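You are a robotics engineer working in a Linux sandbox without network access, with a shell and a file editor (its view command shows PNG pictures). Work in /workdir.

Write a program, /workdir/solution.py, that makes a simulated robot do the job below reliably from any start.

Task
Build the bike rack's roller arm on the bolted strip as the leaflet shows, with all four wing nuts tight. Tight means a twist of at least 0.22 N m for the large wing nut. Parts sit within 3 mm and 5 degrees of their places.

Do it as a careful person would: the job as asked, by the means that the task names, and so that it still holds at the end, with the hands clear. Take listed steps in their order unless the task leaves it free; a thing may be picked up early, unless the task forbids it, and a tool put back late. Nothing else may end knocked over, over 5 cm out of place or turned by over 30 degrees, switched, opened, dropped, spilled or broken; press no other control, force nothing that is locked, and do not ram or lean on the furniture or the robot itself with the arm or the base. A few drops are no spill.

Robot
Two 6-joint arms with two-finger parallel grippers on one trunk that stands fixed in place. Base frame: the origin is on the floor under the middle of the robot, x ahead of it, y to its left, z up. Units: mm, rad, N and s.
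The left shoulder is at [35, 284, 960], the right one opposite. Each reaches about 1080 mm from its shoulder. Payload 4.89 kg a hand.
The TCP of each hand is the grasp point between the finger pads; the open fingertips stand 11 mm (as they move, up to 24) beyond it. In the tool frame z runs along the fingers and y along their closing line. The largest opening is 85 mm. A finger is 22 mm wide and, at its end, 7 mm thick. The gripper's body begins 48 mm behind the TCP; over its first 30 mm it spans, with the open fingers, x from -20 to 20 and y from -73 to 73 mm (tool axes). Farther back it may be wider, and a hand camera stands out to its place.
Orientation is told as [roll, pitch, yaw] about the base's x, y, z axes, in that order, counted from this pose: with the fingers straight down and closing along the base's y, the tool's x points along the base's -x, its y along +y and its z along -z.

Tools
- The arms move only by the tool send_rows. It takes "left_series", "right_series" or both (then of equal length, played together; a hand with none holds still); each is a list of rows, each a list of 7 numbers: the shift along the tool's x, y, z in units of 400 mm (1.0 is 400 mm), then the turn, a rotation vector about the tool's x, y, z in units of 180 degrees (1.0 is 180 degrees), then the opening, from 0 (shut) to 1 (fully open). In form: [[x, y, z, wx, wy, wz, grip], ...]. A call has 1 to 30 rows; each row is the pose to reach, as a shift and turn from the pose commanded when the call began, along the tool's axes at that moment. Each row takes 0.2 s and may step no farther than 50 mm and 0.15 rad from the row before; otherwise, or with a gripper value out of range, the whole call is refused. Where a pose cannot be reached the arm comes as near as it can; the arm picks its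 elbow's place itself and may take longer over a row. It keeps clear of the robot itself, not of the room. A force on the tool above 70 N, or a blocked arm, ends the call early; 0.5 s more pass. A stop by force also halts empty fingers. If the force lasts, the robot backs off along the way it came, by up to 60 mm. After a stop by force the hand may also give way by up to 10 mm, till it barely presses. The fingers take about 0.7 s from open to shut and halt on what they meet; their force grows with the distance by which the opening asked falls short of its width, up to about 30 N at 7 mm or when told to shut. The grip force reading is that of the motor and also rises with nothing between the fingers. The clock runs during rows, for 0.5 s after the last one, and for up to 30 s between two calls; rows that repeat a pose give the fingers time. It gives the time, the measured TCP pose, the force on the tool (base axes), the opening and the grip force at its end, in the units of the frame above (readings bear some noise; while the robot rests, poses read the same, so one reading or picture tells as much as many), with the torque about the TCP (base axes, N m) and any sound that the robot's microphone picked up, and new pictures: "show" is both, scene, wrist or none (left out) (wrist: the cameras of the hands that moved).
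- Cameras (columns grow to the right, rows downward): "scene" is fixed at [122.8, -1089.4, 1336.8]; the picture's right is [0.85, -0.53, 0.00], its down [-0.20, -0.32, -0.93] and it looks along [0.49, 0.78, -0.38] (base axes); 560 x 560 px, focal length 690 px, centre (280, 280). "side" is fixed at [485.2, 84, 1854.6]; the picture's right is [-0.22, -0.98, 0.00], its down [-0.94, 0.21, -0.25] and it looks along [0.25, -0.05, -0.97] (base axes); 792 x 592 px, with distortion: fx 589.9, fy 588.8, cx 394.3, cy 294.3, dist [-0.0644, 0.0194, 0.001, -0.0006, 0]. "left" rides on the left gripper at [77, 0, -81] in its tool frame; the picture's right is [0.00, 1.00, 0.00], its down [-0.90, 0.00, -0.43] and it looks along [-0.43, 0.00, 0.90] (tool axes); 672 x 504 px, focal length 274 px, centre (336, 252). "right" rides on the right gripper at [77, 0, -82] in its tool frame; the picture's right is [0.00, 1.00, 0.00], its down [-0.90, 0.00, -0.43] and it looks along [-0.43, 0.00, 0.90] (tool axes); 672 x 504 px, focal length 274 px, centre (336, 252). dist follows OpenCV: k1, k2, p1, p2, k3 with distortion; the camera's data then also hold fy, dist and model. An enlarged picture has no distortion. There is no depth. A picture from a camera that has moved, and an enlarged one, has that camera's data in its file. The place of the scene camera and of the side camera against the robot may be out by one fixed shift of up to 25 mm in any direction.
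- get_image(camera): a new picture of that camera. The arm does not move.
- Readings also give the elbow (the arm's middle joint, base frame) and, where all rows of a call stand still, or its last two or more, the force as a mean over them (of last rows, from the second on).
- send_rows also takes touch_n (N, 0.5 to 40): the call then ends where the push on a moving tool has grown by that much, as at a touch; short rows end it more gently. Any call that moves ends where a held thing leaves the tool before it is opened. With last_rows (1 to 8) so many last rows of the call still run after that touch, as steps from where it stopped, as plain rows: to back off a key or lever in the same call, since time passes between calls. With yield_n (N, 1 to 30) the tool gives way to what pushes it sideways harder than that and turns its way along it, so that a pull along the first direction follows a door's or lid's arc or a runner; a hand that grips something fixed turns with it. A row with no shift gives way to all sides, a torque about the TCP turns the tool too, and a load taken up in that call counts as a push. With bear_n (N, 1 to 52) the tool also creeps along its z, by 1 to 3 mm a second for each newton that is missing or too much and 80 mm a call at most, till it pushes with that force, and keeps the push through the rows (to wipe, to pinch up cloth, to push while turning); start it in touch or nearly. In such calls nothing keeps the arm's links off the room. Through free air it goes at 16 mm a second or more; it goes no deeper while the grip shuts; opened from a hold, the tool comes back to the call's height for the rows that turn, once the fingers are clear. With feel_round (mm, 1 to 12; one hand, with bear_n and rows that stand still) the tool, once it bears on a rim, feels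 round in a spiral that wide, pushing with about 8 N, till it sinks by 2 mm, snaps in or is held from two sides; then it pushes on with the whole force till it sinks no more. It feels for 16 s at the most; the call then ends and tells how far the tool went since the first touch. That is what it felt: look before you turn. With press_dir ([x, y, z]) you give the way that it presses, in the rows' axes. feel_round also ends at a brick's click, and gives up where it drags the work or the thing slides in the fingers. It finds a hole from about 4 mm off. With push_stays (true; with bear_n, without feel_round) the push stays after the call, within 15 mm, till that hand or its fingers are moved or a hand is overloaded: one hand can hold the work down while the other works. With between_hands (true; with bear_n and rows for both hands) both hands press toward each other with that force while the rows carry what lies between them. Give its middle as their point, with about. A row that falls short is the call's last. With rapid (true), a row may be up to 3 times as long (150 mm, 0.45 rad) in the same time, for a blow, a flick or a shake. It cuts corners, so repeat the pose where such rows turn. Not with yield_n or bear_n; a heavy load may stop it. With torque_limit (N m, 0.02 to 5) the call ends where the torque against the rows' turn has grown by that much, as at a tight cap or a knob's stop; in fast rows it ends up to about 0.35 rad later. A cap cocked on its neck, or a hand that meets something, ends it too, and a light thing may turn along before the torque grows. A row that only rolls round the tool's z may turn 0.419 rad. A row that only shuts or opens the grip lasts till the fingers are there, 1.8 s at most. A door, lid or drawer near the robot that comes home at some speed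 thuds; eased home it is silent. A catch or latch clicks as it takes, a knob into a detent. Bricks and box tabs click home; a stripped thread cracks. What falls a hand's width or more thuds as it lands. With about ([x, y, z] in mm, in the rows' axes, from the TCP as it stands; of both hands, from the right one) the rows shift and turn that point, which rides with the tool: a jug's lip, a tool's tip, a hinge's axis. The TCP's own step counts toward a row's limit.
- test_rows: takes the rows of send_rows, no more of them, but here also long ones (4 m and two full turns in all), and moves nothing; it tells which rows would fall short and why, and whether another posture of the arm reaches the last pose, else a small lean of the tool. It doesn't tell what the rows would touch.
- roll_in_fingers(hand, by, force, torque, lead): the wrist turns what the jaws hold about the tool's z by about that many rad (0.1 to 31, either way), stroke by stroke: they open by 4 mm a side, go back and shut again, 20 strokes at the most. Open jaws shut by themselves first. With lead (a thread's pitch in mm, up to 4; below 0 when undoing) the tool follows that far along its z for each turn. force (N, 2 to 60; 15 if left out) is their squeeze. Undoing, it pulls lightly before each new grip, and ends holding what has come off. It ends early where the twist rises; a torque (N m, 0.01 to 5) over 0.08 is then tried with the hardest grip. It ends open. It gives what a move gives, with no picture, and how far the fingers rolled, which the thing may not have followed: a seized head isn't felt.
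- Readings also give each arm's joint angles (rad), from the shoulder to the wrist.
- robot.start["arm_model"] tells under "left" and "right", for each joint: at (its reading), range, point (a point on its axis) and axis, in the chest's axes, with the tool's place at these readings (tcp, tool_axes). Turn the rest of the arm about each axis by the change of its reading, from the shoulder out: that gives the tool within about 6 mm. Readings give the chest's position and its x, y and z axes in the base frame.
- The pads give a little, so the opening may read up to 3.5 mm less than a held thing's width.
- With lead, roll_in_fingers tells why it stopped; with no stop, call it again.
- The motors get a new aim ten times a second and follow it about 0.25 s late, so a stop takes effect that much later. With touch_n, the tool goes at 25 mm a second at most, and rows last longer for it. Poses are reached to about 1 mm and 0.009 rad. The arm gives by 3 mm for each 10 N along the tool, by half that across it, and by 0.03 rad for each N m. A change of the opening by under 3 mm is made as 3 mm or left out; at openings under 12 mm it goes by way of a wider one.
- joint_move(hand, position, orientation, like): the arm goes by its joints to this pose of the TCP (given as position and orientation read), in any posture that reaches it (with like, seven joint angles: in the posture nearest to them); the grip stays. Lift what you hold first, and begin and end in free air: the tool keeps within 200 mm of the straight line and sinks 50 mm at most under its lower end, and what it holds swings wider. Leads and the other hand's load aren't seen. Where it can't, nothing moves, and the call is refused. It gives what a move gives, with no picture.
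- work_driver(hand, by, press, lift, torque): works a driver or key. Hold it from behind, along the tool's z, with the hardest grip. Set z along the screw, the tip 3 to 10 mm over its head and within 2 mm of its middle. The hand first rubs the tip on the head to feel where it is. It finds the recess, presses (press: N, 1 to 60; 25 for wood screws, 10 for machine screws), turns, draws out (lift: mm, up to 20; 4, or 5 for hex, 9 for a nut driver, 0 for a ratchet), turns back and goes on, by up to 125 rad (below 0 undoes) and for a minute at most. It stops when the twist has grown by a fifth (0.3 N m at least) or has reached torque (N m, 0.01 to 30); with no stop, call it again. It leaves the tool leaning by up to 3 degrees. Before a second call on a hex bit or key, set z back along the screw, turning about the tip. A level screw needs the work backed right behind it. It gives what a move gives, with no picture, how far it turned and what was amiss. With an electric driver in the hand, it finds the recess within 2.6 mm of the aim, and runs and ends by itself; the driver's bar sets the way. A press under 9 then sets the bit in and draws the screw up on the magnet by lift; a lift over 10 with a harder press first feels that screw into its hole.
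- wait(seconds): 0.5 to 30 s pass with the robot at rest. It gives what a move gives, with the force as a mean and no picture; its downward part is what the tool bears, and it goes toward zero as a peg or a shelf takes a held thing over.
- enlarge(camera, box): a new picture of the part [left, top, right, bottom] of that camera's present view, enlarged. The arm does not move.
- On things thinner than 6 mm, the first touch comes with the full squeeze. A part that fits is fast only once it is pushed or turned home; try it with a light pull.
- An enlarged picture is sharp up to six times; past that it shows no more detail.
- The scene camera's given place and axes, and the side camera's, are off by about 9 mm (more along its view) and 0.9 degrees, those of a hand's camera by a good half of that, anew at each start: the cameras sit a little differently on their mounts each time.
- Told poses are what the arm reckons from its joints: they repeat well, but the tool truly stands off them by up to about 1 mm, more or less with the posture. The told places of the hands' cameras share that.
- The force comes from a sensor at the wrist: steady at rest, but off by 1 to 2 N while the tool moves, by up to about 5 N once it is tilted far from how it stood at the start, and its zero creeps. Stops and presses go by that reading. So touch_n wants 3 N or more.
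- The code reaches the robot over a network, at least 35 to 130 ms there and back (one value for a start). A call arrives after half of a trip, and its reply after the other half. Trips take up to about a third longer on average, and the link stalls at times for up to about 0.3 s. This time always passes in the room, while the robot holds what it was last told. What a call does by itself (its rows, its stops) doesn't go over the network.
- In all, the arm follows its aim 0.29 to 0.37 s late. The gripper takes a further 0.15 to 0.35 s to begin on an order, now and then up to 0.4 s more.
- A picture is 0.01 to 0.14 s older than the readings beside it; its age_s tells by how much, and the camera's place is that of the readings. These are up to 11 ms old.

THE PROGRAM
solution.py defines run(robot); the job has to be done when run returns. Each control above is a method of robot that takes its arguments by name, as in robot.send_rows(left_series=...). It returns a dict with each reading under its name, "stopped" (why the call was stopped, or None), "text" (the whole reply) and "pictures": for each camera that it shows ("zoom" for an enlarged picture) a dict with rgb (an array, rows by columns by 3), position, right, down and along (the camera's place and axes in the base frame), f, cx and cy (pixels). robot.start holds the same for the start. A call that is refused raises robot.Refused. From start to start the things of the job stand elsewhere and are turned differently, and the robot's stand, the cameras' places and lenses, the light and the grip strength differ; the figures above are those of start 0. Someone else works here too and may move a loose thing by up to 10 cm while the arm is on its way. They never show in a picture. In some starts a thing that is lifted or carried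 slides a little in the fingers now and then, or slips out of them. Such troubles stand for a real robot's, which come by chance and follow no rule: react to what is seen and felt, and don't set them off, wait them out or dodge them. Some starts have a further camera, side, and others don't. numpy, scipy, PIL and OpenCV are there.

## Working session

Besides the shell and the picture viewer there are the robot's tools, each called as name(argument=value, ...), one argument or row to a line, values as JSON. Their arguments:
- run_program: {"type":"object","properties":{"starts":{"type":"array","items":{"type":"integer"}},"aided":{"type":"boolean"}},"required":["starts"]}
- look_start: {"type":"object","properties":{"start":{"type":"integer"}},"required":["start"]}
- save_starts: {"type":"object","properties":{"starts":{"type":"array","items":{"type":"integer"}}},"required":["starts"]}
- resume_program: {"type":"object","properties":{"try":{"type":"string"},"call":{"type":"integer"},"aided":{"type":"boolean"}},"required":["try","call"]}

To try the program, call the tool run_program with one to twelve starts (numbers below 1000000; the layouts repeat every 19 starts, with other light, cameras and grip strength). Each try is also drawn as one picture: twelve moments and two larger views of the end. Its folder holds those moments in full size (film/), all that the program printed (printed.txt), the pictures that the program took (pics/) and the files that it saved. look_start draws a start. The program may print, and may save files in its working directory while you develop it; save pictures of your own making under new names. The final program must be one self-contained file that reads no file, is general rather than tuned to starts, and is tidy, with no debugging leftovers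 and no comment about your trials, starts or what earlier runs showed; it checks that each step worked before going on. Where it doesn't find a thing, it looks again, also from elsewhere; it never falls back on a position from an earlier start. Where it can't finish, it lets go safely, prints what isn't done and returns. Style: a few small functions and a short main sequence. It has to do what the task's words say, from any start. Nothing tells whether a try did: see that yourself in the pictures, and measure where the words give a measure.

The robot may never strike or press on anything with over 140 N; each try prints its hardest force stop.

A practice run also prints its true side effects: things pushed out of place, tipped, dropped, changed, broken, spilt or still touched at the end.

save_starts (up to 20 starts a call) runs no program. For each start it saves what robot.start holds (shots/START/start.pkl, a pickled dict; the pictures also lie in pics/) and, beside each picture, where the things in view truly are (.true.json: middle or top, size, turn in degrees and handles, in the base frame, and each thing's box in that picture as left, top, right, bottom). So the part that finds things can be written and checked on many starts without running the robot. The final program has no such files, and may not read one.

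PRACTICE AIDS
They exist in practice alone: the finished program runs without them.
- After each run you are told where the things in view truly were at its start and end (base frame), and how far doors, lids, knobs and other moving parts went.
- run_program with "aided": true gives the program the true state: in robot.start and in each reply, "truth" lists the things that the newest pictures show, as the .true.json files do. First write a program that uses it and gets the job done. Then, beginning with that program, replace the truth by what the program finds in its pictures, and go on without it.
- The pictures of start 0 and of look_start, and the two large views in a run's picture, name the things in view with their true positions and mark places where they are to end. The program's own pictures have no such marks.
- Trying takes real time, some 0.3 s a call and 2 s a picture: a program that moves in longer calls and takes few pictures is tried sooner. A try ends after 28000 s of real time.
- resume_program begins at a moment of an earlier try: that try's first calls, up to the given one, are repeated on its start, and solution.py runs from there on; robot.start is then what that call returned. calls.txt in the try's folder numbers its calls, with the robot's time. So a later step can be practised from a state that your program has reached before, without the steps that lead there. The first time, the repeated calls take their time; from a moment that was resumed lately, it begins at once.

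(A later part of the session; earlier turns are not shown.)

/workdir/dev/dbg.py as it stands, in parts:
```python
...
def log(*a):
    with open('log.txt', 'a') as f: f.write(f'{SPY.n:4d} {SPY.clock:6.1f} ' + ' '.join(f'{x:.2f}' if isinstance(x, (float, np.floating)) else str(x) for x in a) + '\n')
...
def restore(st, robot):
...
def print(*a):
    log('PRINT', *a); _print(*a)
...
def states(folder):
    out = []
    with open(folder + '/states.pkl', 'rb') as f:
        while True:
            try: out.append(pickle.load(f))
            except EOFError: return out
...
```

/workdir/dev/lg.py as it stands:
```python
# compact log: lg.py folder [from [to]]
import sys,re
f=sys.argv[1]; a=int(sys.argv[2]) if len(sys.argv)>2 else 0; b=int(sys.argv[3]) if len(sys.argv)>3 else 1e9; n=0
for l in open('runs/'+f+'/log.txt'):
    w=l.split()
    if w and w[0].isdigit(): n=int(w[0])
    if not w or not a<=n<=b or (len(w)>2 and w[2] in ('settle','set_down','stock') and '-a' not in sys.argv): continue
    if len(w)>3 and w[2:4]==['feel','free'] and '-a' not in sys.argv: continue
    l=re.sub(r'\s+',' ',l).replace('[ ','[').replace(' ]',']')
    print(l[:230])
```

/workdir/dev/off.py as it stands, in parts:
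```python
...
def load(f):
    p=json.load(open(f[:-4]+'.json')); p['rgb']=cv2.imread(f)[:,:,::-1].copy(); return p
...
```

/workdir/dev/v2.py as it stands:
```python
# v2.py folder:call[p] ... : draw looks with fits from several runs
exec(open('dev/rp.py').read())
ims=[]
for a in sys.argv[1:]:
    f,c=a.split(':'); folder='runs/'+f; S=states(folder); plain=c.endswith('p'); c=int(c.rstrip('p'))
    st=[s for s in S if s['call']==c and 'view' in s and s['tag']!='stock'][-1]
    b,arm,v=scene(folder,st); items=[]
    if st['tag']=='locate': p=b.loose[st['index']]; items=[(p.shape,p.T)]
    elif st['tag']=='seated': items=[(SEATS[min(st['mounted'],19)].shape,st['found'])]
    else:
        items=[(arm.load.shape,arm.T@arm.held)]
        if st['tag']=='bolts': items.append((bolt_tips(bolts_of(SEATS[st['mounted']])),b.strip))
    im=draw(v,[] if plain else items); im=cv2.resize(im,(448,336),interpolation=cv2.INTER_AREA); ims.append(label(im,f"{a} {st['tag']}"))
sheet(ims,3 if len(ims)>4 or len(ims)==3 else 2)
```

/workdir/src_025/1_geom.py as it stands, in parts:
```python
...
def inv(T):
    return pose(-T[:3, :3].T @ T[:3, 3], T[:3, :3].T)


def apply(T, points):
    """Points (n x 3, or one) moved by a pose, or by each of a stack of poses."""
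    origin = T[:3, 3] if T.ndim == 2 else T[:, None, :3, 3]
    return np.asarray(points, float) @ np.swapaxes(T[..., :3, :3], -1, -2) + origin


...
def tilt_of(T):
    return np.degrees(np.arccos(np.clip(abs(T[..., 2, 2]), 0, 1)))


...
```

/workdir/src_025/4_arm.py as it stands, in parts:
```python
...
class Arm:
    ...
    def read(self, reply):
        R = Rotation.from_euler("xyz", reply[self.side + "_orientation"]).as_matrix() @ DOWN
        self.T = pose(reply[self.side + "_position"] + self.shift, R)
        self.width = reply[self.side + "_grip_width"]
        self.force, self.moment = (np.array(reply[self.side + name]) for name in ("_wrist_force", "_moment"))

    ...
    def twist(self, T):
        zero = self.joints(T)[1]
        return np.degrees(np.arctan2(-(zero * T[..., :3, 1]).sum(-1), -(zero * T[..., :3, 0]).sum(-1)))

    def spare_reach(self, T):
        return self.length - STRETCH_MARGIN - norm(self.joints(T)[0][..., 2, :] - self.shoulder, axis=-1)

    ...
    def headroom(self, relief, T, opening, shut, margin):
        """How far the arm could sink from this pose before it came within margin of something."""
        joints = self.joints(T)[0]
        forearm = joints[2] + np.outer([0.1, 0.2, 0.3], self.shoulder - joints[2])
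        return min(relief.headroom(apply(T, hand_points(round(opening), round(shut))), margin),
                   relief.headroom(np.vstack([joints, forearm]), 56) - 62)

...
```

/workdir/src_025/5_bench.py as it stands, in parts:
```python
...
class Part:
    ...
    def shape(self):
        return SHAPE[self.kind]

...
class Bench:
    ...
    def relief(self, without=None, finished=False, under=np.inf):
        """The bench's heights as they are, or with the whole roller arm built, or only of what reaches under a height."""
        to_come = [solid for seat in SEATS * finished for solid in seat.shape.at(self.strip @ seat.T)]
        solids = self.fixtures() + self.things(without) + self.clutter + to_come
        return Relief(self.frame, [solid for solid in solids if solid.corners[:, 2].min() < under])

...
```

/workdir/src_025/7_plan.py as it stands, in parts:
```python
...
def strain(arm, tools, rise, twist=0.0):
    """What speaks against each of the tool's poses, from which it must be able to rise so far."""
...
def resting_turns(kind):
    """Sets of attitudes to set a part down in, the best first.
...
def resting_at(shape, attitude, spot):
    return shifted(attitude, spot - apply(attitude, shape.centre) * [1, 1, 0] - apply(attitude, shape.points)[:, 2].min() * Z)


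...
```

View /workdir/tmp/s1.png

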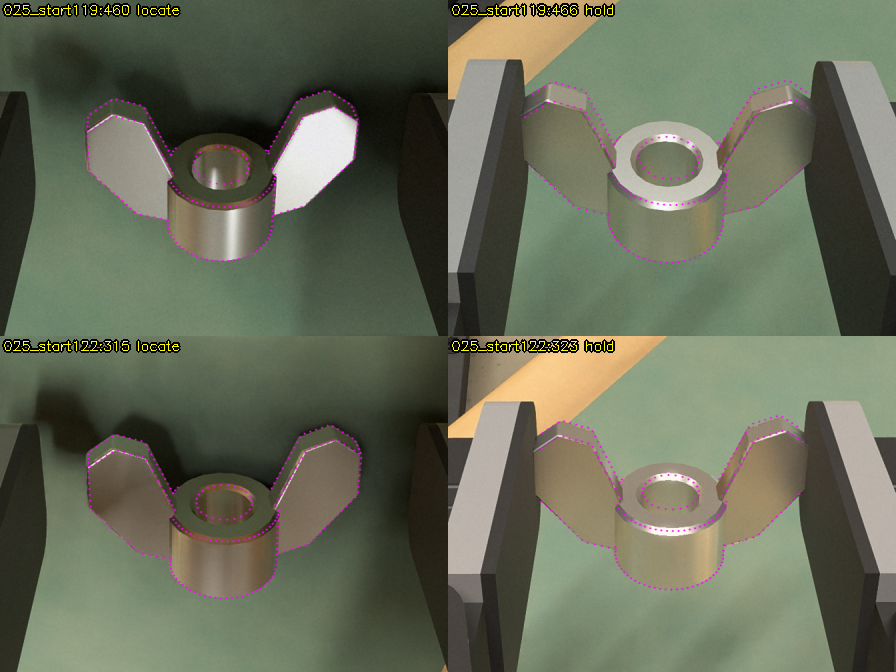

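```bash
cd /workdir; grep -n "SOUND" runs/025_start119/log.txt; python3 dev/lg.py 025_start119 466 480 -a | cut -c1-160; cat dev/v5.py; sed -n '466,472p' runs/025_start119/calls.txt; ls runs/025_start119 runs/025_start119/film
```

```text
375: 518 1228.3 SOUND heard: thud, thud
 466 998.4 hold True tight 0.58 broad 0.63 d[-1.1 0.2 -0.3] a[-1.5 0.4 1.2] w 39.90 
 467 1001.9 PRINT Trying again: the nut left the fingers. 
 472 1007.2 stock 7.9s lacks ['nut'] clutter 16 nu0.79 
 472 1007.2 odd 42.9s nut 
 477 1038.8 stock 0.9s lacks ['nut'] clutter 16 nu0.79 
 477 1038.8 odd 34.0s nut 
# v5.py folder:call ... wide views with loose parts drawn
exec(open('dev/rp.py').read())
ims=[]
for a in sys.argv[1:]:
    f,c=a.split(':'); folder='runs/'+f; S=states(folder); c=int(c)
    st=[s for s in S if s['call']==c and s['tag'] in('stock','odd')][-1]
    nxt=S[[id(s) for s in S].index(id(st))+1]
    b=restore(nxt,None); b0=restore(st,None); arm=min(b0.arms,key=lambda a:norm((a.T@a.eye-st['view'])[:3,3]))
    v=wide(folder,c,st['view'],arm)
    im=draw(v,[(p.shape,p.T) for p in b.loose]); im=cv2.resize(im,(800,600),interpolation=cv2.INTER_AREA); ims.append(label(im,a))
sheet(ims,2 if len(ims)>1 else 1)
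466 998.4 s enlarge
467 1001.9 s send_rows
468 1007.2 s send_rows
469 1007.2 s enlarge
470 1007.3 s enlarge
471 1007.4 s enlarge
472 1007.4 s enlarge
runs/025_start119:
calls.txt
film
film.png
log.txt
pics
printed.txt
solution.py
states.pkl

runs/025_start119/film:
00_0s.png
01_88s.png
02_137s.png
03_222s.png
04_318s.png
05_495s.png
06_682s.png
07_993s.png
08_1193s.png
09_1491s.png
10_1756s.png
11_2066s.png
```

```bash
cd /workdir; python3 dev/lg.py 025_start119 510 527 -a | cut -c1-160; OMP_NUM_THREADS=1 timeout 200 python3 dev/v5.py 025_start119:472 025_start119:477
```

```text
 510 1207.5 stock 0.2s lacks ['nut'] clutter 10 nu0.79 
 510 1207.5 odd 6.7s nut 
 515 1217.3 stock 0.1s lacks ['nut'] clutter 10 nu0.79 
 515 1217.3 odd 0.0s nut 
 515 1217.3 pick nut right cost 227 tilt 15 twist 44 open 50 grasp pinch40L relay 
 518 1228.3 SOUND heard: thud, thud 
 519 1228.3 locate nut 26 0.73 d[-2.4 -1.3 -0.3] a[0.3 -1.2 -0.] at [-149.6 -26.6 8.] r18 e-0 
 520 1232.8 feel free left [-0.1 0.1 -0.] F [-0.1 0.4 -0.2] 
 521 1232.8 locate nut 7 0.72 d[-0. -0.2 0.7] a[-0.6 0.9 0.8] at [-149.6 -26.8 8.7] r18 e1 
 522 1234.0 settle 1 [-0.2 0.3 0.1] 0.09 
 523 1235.5 feel touch left [0.5 -0.4 2.8] F [-0.4 0.4 0.7] 
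 524 1237.5 shut 39.90 F [0. -0.2 0.] 
 524 1237.5 picked True w 39.90 of 39.80 
 524 1237.5 set_down 
 526 1243.7 hold True tight 0.58 broad 0.65 d[0.3 -0.2 -0.1] a[0.9 -1.2 -1.1] w 39.90 
 527 1248.4 feel touch left [-0. -0.5 5.6] F [-2. -2.8 0.1] 
```

View /workdir/tmp/s1.png

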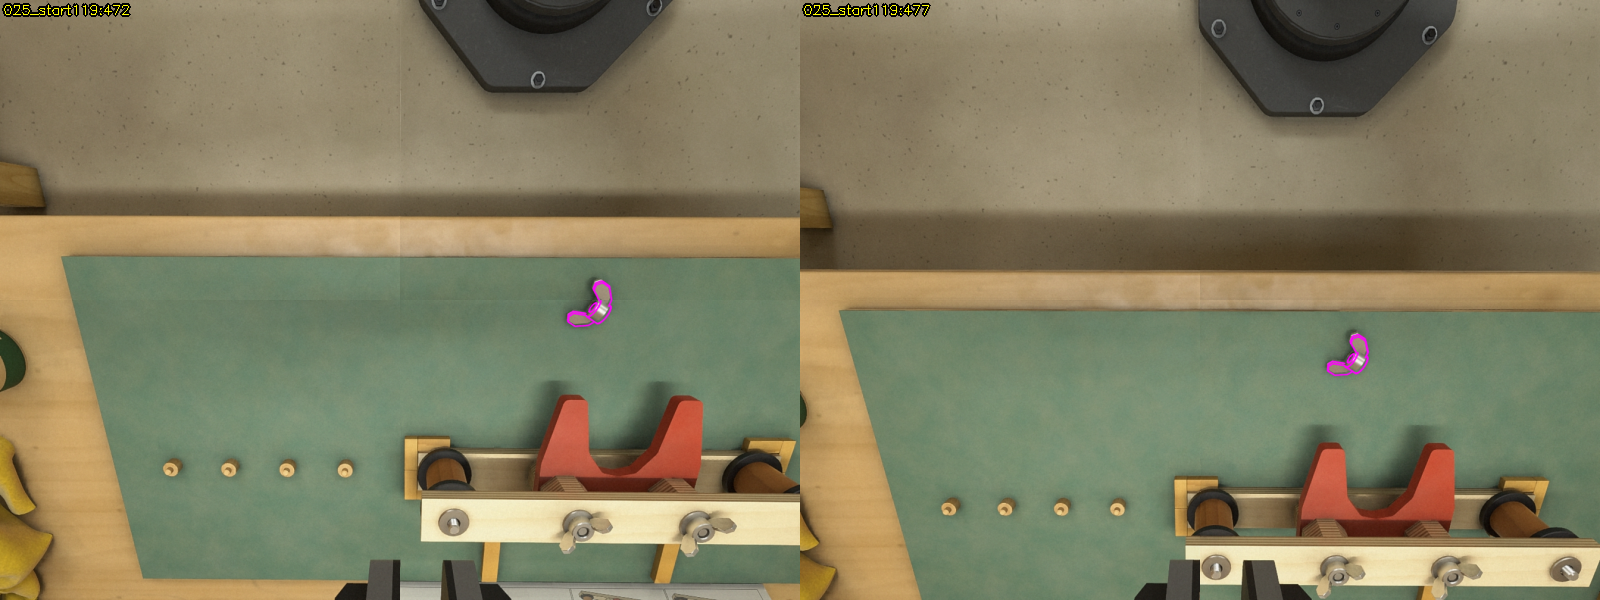

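```bash
cd /workdir
cat > dev/s6.py <<'E'
exec(open('dev/rp.py').read())
for f in sorted(glob.glob('runs/02[145]_start*')):
    if not os.path.exists(f+'/log.txt'): continue
    lines=[l.split() for l in open(f+'/log.txt') if l.split() and l.split()[0].isdigit()]
    slips=[int(w[0]) for w in lines if 'left the fingers' in ' '.join(w)]
    if slips:
        S=states(f); print(f[5:],[(c,[round(a['width'],1) for a in [s for s in S if s['call']>c][0]['arms'] if a['asked']==0]) for c in slips])
f='runs/025_start126'; S=states(f); st=[s for s in S if s['call']==228][-1]; b=restore(st,None); arm=b.arms[1]; F=inv(b.frame)
print(apply(F,apply(arm.T@arm.held,arm.load.shape.centre)),tilt_of(arm.T),tilt_of(arm.T@arm.held),arm.twist(arm.T),arm.spare_reach(arm.T))
R=b.relief(); c=apply(arm.T@arm.held,arm.load.shape.centre); spot=np.r_[c[:2],b.frame[2,3]]
for H in (st['before'],arm.held):
    goals=np.array([resting_at(arm.load.shape,T,spot) for T in resting_turns('spacer')[1]]); tools=goals@inv(H); k=strain(arm,tools,15)
    print([(i,round(k[i]),round(arm.spare_reach(tools[i])),round(arm.headroom(R,tools[i],43,37,0),1)) for i in np.argsort(k)[:8] if k[i]<1e9])
E
OMP_NUM_THREADS=1 timeout 500 python3 dev/s6.py;  OMP_NUM_THREADS=1 timeout 200 python3 dev/v2.py 025_start126:222 025_start126:228
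```

```text
021_start5142 [(633, [0.0]), (815, [0.0])]
021_start5145 [(642, [0.0]), (654, [0.0])]
021_start96 [(571, [0.0])]
021_start97 [(90, [0.0]), (135, [0.0])]
024_start108 [(446, [0.0]), (569, [0.0])]
024_start5017 [(75, [0.0])]
024_start5020 [(101, [0.0]), (360, [0.0])]
024_start5023 [(340, [0.0])]
025_start119 [(467, [11.9])]
025_start120 [(23, [0.0]), (163, [0.0]), (418, [0.0])]
025_start122 [(116, [0.0]), (324, [0.0])]
025_start124 [(345, [0.0]), (425, [0.0]), (627, [0.0])]
025_start125 [(473, [0.0]), (534, [0.0])]
025_start126 [(125, [0.0]), (137, [0.0])]
025_start130 [(177, [0.0]), (429, [0.0]), (605, [0.0]), (620, [0.0])]
025_start6009 [(97, [0.0]), (167, [0.0])]
[-125.99  172.88   91.99] 74.88809069993768 2.640540733112041 69.66760913767772 103.4380638427699
[(np.int64(46), 29, 45, np.float64(-36.0)), (np.int64(31), 30, 26, np.float64(11.2)), (np.int64(45), 30, 98, np.float64(-4.2)), (np.int64(32), 31, 75, np.float64(11.2)), (np.int64(44), 31, 152, np.float64(-16.9)), (np.int64(33), 32, 124, np.float64(11.2)), (np.int64(43), 32, 203, np.float64(11.2)), (np.int64(34), 33, 169, np.float64(11.2))]
[(np.int64(46), 32, 35, np.float64(-38.4)), (np.int64(31), 32, 21, np.float64(12.8)), (np.int64(45), 32, 90, np.float64(-13.2)), (np.int64(32), 33, 73, np.float64(12.8)), (np.int64(44), 33, 148, np.float64(-25.5)), (np.int64(33), 34, 126, np.float64(12.8)), (np.int64(43), 34, 202, np.float64(4.5)), (np.int64(34), 35, 172, np.float64(12.8))]
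```

View /workdir/tmp/s1.png

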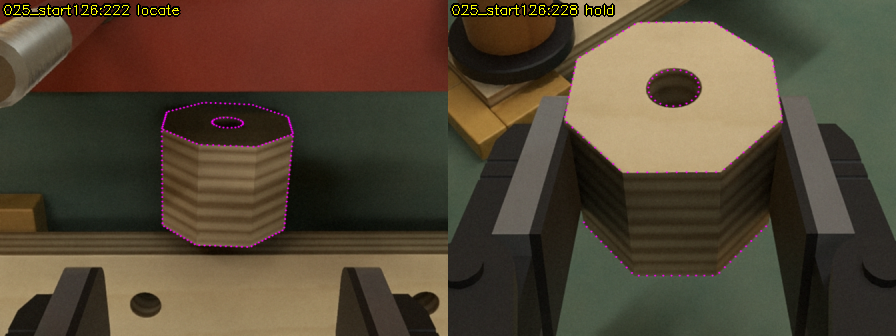

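```bash
cd /workdir; python3 dev/sum.py runs/025_start6018 | tail -n 1 | cut -c1-900; python3 dev/sum.py runs/025_start6009 | tail -n 5 | cut -c1-600;  c=$(grep "DROP" runs/025_start6018/log.txt | head -1 | awk '{print $1}'); python3 dev/lg.py 025_start6018 $c 330 -a | grep -v "settle\|feel free\|stock\|s fork $" | cut -c1-170 | head -50; cat dev/p6.py
```

```text
8fo@146/332 Lfot24 l.84 l.74 w+0.6 <DROP fork [-31. 88. 156.]#154> * odd- * odd- * odd- * odd- * odd- * odd- * odd- * odd- * odd- <no fork can be taken.#204> * odd- * odd- * odd- * odd- * odd- * odd- * odd+ * Rfot12 l.75 T24. <something is in way of fork.#250> * Lfot74 l.69 l.74 w+0.6 <DROP fork [-16. 187. 194.]#264> * odd- * odd+ * Rfot45 l.81 T23.3 <something is in way of fork.#280> * odd- * odd+ * Rfot47 l.79 T27.2 <something is in way of fork.#297> * Rfot16 l.72 T29.9 <something is in way of fork.#310> * Rfot47 l.78 T27.9 <something is in way of fork.#323> <FAILED no fork could be put on#323> <Not done: no fork could be put on. Sti#323> END
7sp@204/429 Rspt1 l.83 l.83 w-0.1 h.84 b.86 T64.4 s.80 
8fo@221/469 Lfot0 l.75 l.77 w+0.2 <DROP fork [20. 200. 157.]#229> * Lfot18 l.68 l.82 w+1.7 <DROP fork [-74. 10. 154.]#241> * Lfot1 l.74 l.70 w+0.2 <stopped in row 5 (left hand): held thi#255> <DROP fork [-126. 24. 138.]#255> * Lfot1 l.75 l.70 w+0.2 h.79 b.76 s.54 
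9sp@278/601 Rspt0 l.85 l.87 w-0.1 h.83 b.86 s.89 
10sp@294/637 Rspt1 l.86 l.83 w-0.1 h.82 b.86 s.85 
11co@309/668 Lcot3 l.97 w+0.4 h.75 b.61 T3.2 s.82 END
 154 356.3 PRINT DROP fork [-31. 88. 156.] 
 154 356.3 PRINT Trying again: dropped. 
 204 629.8 PRINT Trying again: no fork can be taken. 
 244 838.8 odd 35.7s fork 0.70 [-10. 206. 51.] t50 
 244 838.8 pick fork right cost 51 tilt 12 twist -117 open 54 grasp 21 
 248 882.6 locate fork 26 0.75 d[-0.2 -0.1 2.8] a[-0.3 -0.1 0.1] at [-10.5 205.4 54.4] r-48 e40 
 249 886.4 feel touch left [-4.1 0.9 24.] F [-1.6 1.1 -0.7] 
 250 887.5 PRINT Trying again: something is in the way of the fork. 
 257 901.0 pick fork left cost 110 tilt 74 twist 83 open 54 grasp 12 
 260 910.5 locate fork 26 0.69 d[0.7 -0.9 0.2] a[-1.1 -0.2 1.4] at [-9.7 204.5 54.6] r-49 e39 
 262 916.3 locate fork 7 0.74 d[0.1 0.4 0.] a[0.8 0.3 -0.2] at [-9.6 204.9 54.6] r-49 e40 
 263 918.2 shut 40.90 F [1. -1.8 3.3] 
 263 918.2 picked True w 40.90 of 40.30 
 264 920.8 PRINT DROP fork [-16. 187. 194.] 
 264 920.8 PRINT Trying again: dropped. 
 274 958.3 odd 35.6s fork 0.80 [-39. 177. 61.] t68 
 274 958.3 pick fork right cost 72 tilt 45 twist 59 open 54 grasp 10 
 278 1001.7 locate fork 26 0.81 d[0.1 -0.6 1.3] a[-0.2 -0.4 0.2] at [-39.2 176. 62.1] r-65 e22 
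 279 1006.2 feel touch left [-5.3 -0.5 23.3] F [-1.8 1. 0.] 
 280 1007.4 PRINT Trying again: something is in the way of the fork. 
 291 1052.2 odd 41.3s fork 0.67 [-43. 178. 56.] t54 
 291 1052.2 pick fork right cost 43 tilt 47 twist 87 open 54 grasp 2 
 295 1096.2 locate fork 26 0.79 d[0.5 -0.5 1.4] a[-0. -0.9 0.3] at [-42.3 178. 56.9] r-53 e35 
 296 1100.5 feel touch left [-3.5 -1.4 27.2] F [-3.9 1.5 -1.4] 
 297 1101.7 PRINT Trying again: something is in the way of the fork. 
 304 1115.8 pick fork right cost 74 tilt 16 twist -83 open 54 grasp 21 
 308 1130.0 locate fork 26 0.72 d[-1.5 -1.5 -0.2] a[0. 0.5 4.4] at [-43.8 176.4 56.7] r-53 e35 
 309 1133.8 feel touch left [-2.3 -1.9 29.9] F [-1.8 0.6 -0.7] 
 310 1135.0 PRINT Trying again: something is in the way of the fork. 
 316 1147.4 pick fork right cost 183 tilt 47 twist 93 open 54 grasp 2 
 321 1164.8 locate fork 26 0.78 d[0.5 -0.2 0.] a[0. -0.4 0.6] at [-43.3 176.2 56.8] r-53 e35 
 322 1169.0 feel touch left [-3.3 -2. 27.9] F [-4.7 2.2 0.5] 
 323 1170.2 PRINT Trying again: something is in the way of the fork. 
 323 1170.2 PRINT FAILED no fork could be put on 
 323 1170.2 PRINT Not done: no fork could be put on. Still to do: fork, spacer, spacer, cover, washer, washer, washer, washer, nut, nut, nut, nut. 
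 326 1179.8 END 
# plan coverage for dropped parts: p6.py folder seed seats...
exec(open('dev/rp.py').read())
S=[s for s in states('runs/'+sys.argv[1]) if s['tag']=='fill']; rng=np.random.default_rng(int(sys.argv[2]))
def dropped(bench,kind):
    shape=SHAPE[kind]; rel=bench.relief()
    while 1:
        mode=rng.choice(['flat','side','lean','top'])
        if mode=='side' and kind not in SIDES or mode=='lean' and kind not in('flange','washer'): continue
        xy=[rng.uniform(-120,75),rng.uniform(-260,260),0]
        R=turn(Z,rng.uniform(0,360))@turn(Y,90*(mode=='side' or mode=='top' and kind=='nut'))
        if mode=='lean':
            s=rng.choice([-1,1]); t=rng.uniform(25,80) if kind=='flange' else rng.uniform(45,80); R=turn(Y,s*t); r=shape.points[:,0].max()
            foot=19+min(15/np.tan(np.radians(t)),2*r*np.cos(np.radians(t)))
            T=pose([s*(foot-r*np.cos(np.radians(t))),rng.uniform(-110,110),r*np.sin(np.radians(t))],R); T=bench.frame@T
            P=apply(T,shape.points)
            if Relief(bench.frame,bench.things()+bench.bolts()).headroom(P)>-1: return mode+'%.0f'%t,T
            continue
        T=resting_at(shape,pose(R=R),apply(bench.frame,xy))
        if mode=='top':
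            h=-rel.headroom(apply(bench.frame,[xy]),-8); T=shifted(T,h*Z)
            if h<14 or abs(bench.ground(np.inf).headroom(apply(bench.frame,[xy]))+h)>1: continue
            mode+='%.0f'%h
        if rel.headroom(apply(T,shape.points))>-0.5: return mode,T
for i in map(int,sys.argv[3:]):
  for rep in range(6):
    bench=restore(S[i],None); seat=SEATS[i]; kind=seat.kind
    bench.loose=[p for p in bench.loose if p.kind!=kind]; mode,T=dropped(bench,kind); part=Part(kind,T,0.7); bench.loose.append(part)
    s='%d %s %s %s:'%(i,kind,mode,apply(inv(bench.frame),part.centre).round()[:2]); t0=time.time()
    for k in range(4):
        pl=plan_for(bench,seat)
        if not pl.part: s+=' BLOCKED'; break
        if pl.grasp is None: s+=' SHOVE%s'%(pl.goals-pl.tool)[:2,3].round(); part.T=shifted(part.T,(pl.goals-pl.tool)[:3,3]*0.9); part.T=bench.ground().rested(part.shape,part.T,part.centre+1000*Z); continue
        s+=' %s%.0f/t%.0f/w%.0f/o%.0f'%(pl.arm.side[0],pl.cost,tilt_of(pl.tool),pl.grasp.width,pl.opening-pl.grasp.width)
        if pl.goals is None: break
        pc=best_place(pl.arm,pl.grasp,inv(pl.grasp.T),pl.goals,bench.relief(part)); T=pc.tool@inv(pl.grasp.T)
        s+='>t%.0f,p%.0f'%(tilt_of(pc.tool),np.degrees(np.arccos(T[2,2].clip(-1,1))))
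        T=rests_near(Part(kind,T))[0]; part.T=bench.ground().rested(part.shape,T,T[:3,3]+1000*Z); part.moves+=1
    print(s,'%.0fs'%(time.time()-t0),flush=True)
```

```bash
cd /workdir; ls; wc -l src/*
```

```text
dev
old
pics
runs
shots
solution.py
src
src_018
src_021
src_024
src_025
start0
tmp
   77 src/1_geom.py
  241 src/2_edges.py
   93 src/3_parts.py
  248 src/4_arm.py
  109 src/5_bench.py
  222 src/6_find.py
  312 src/7_plan.py
  361 src/8_handle.py
   90 src/8_nuts.py
   82 src/9_main.py
 1835 total
```

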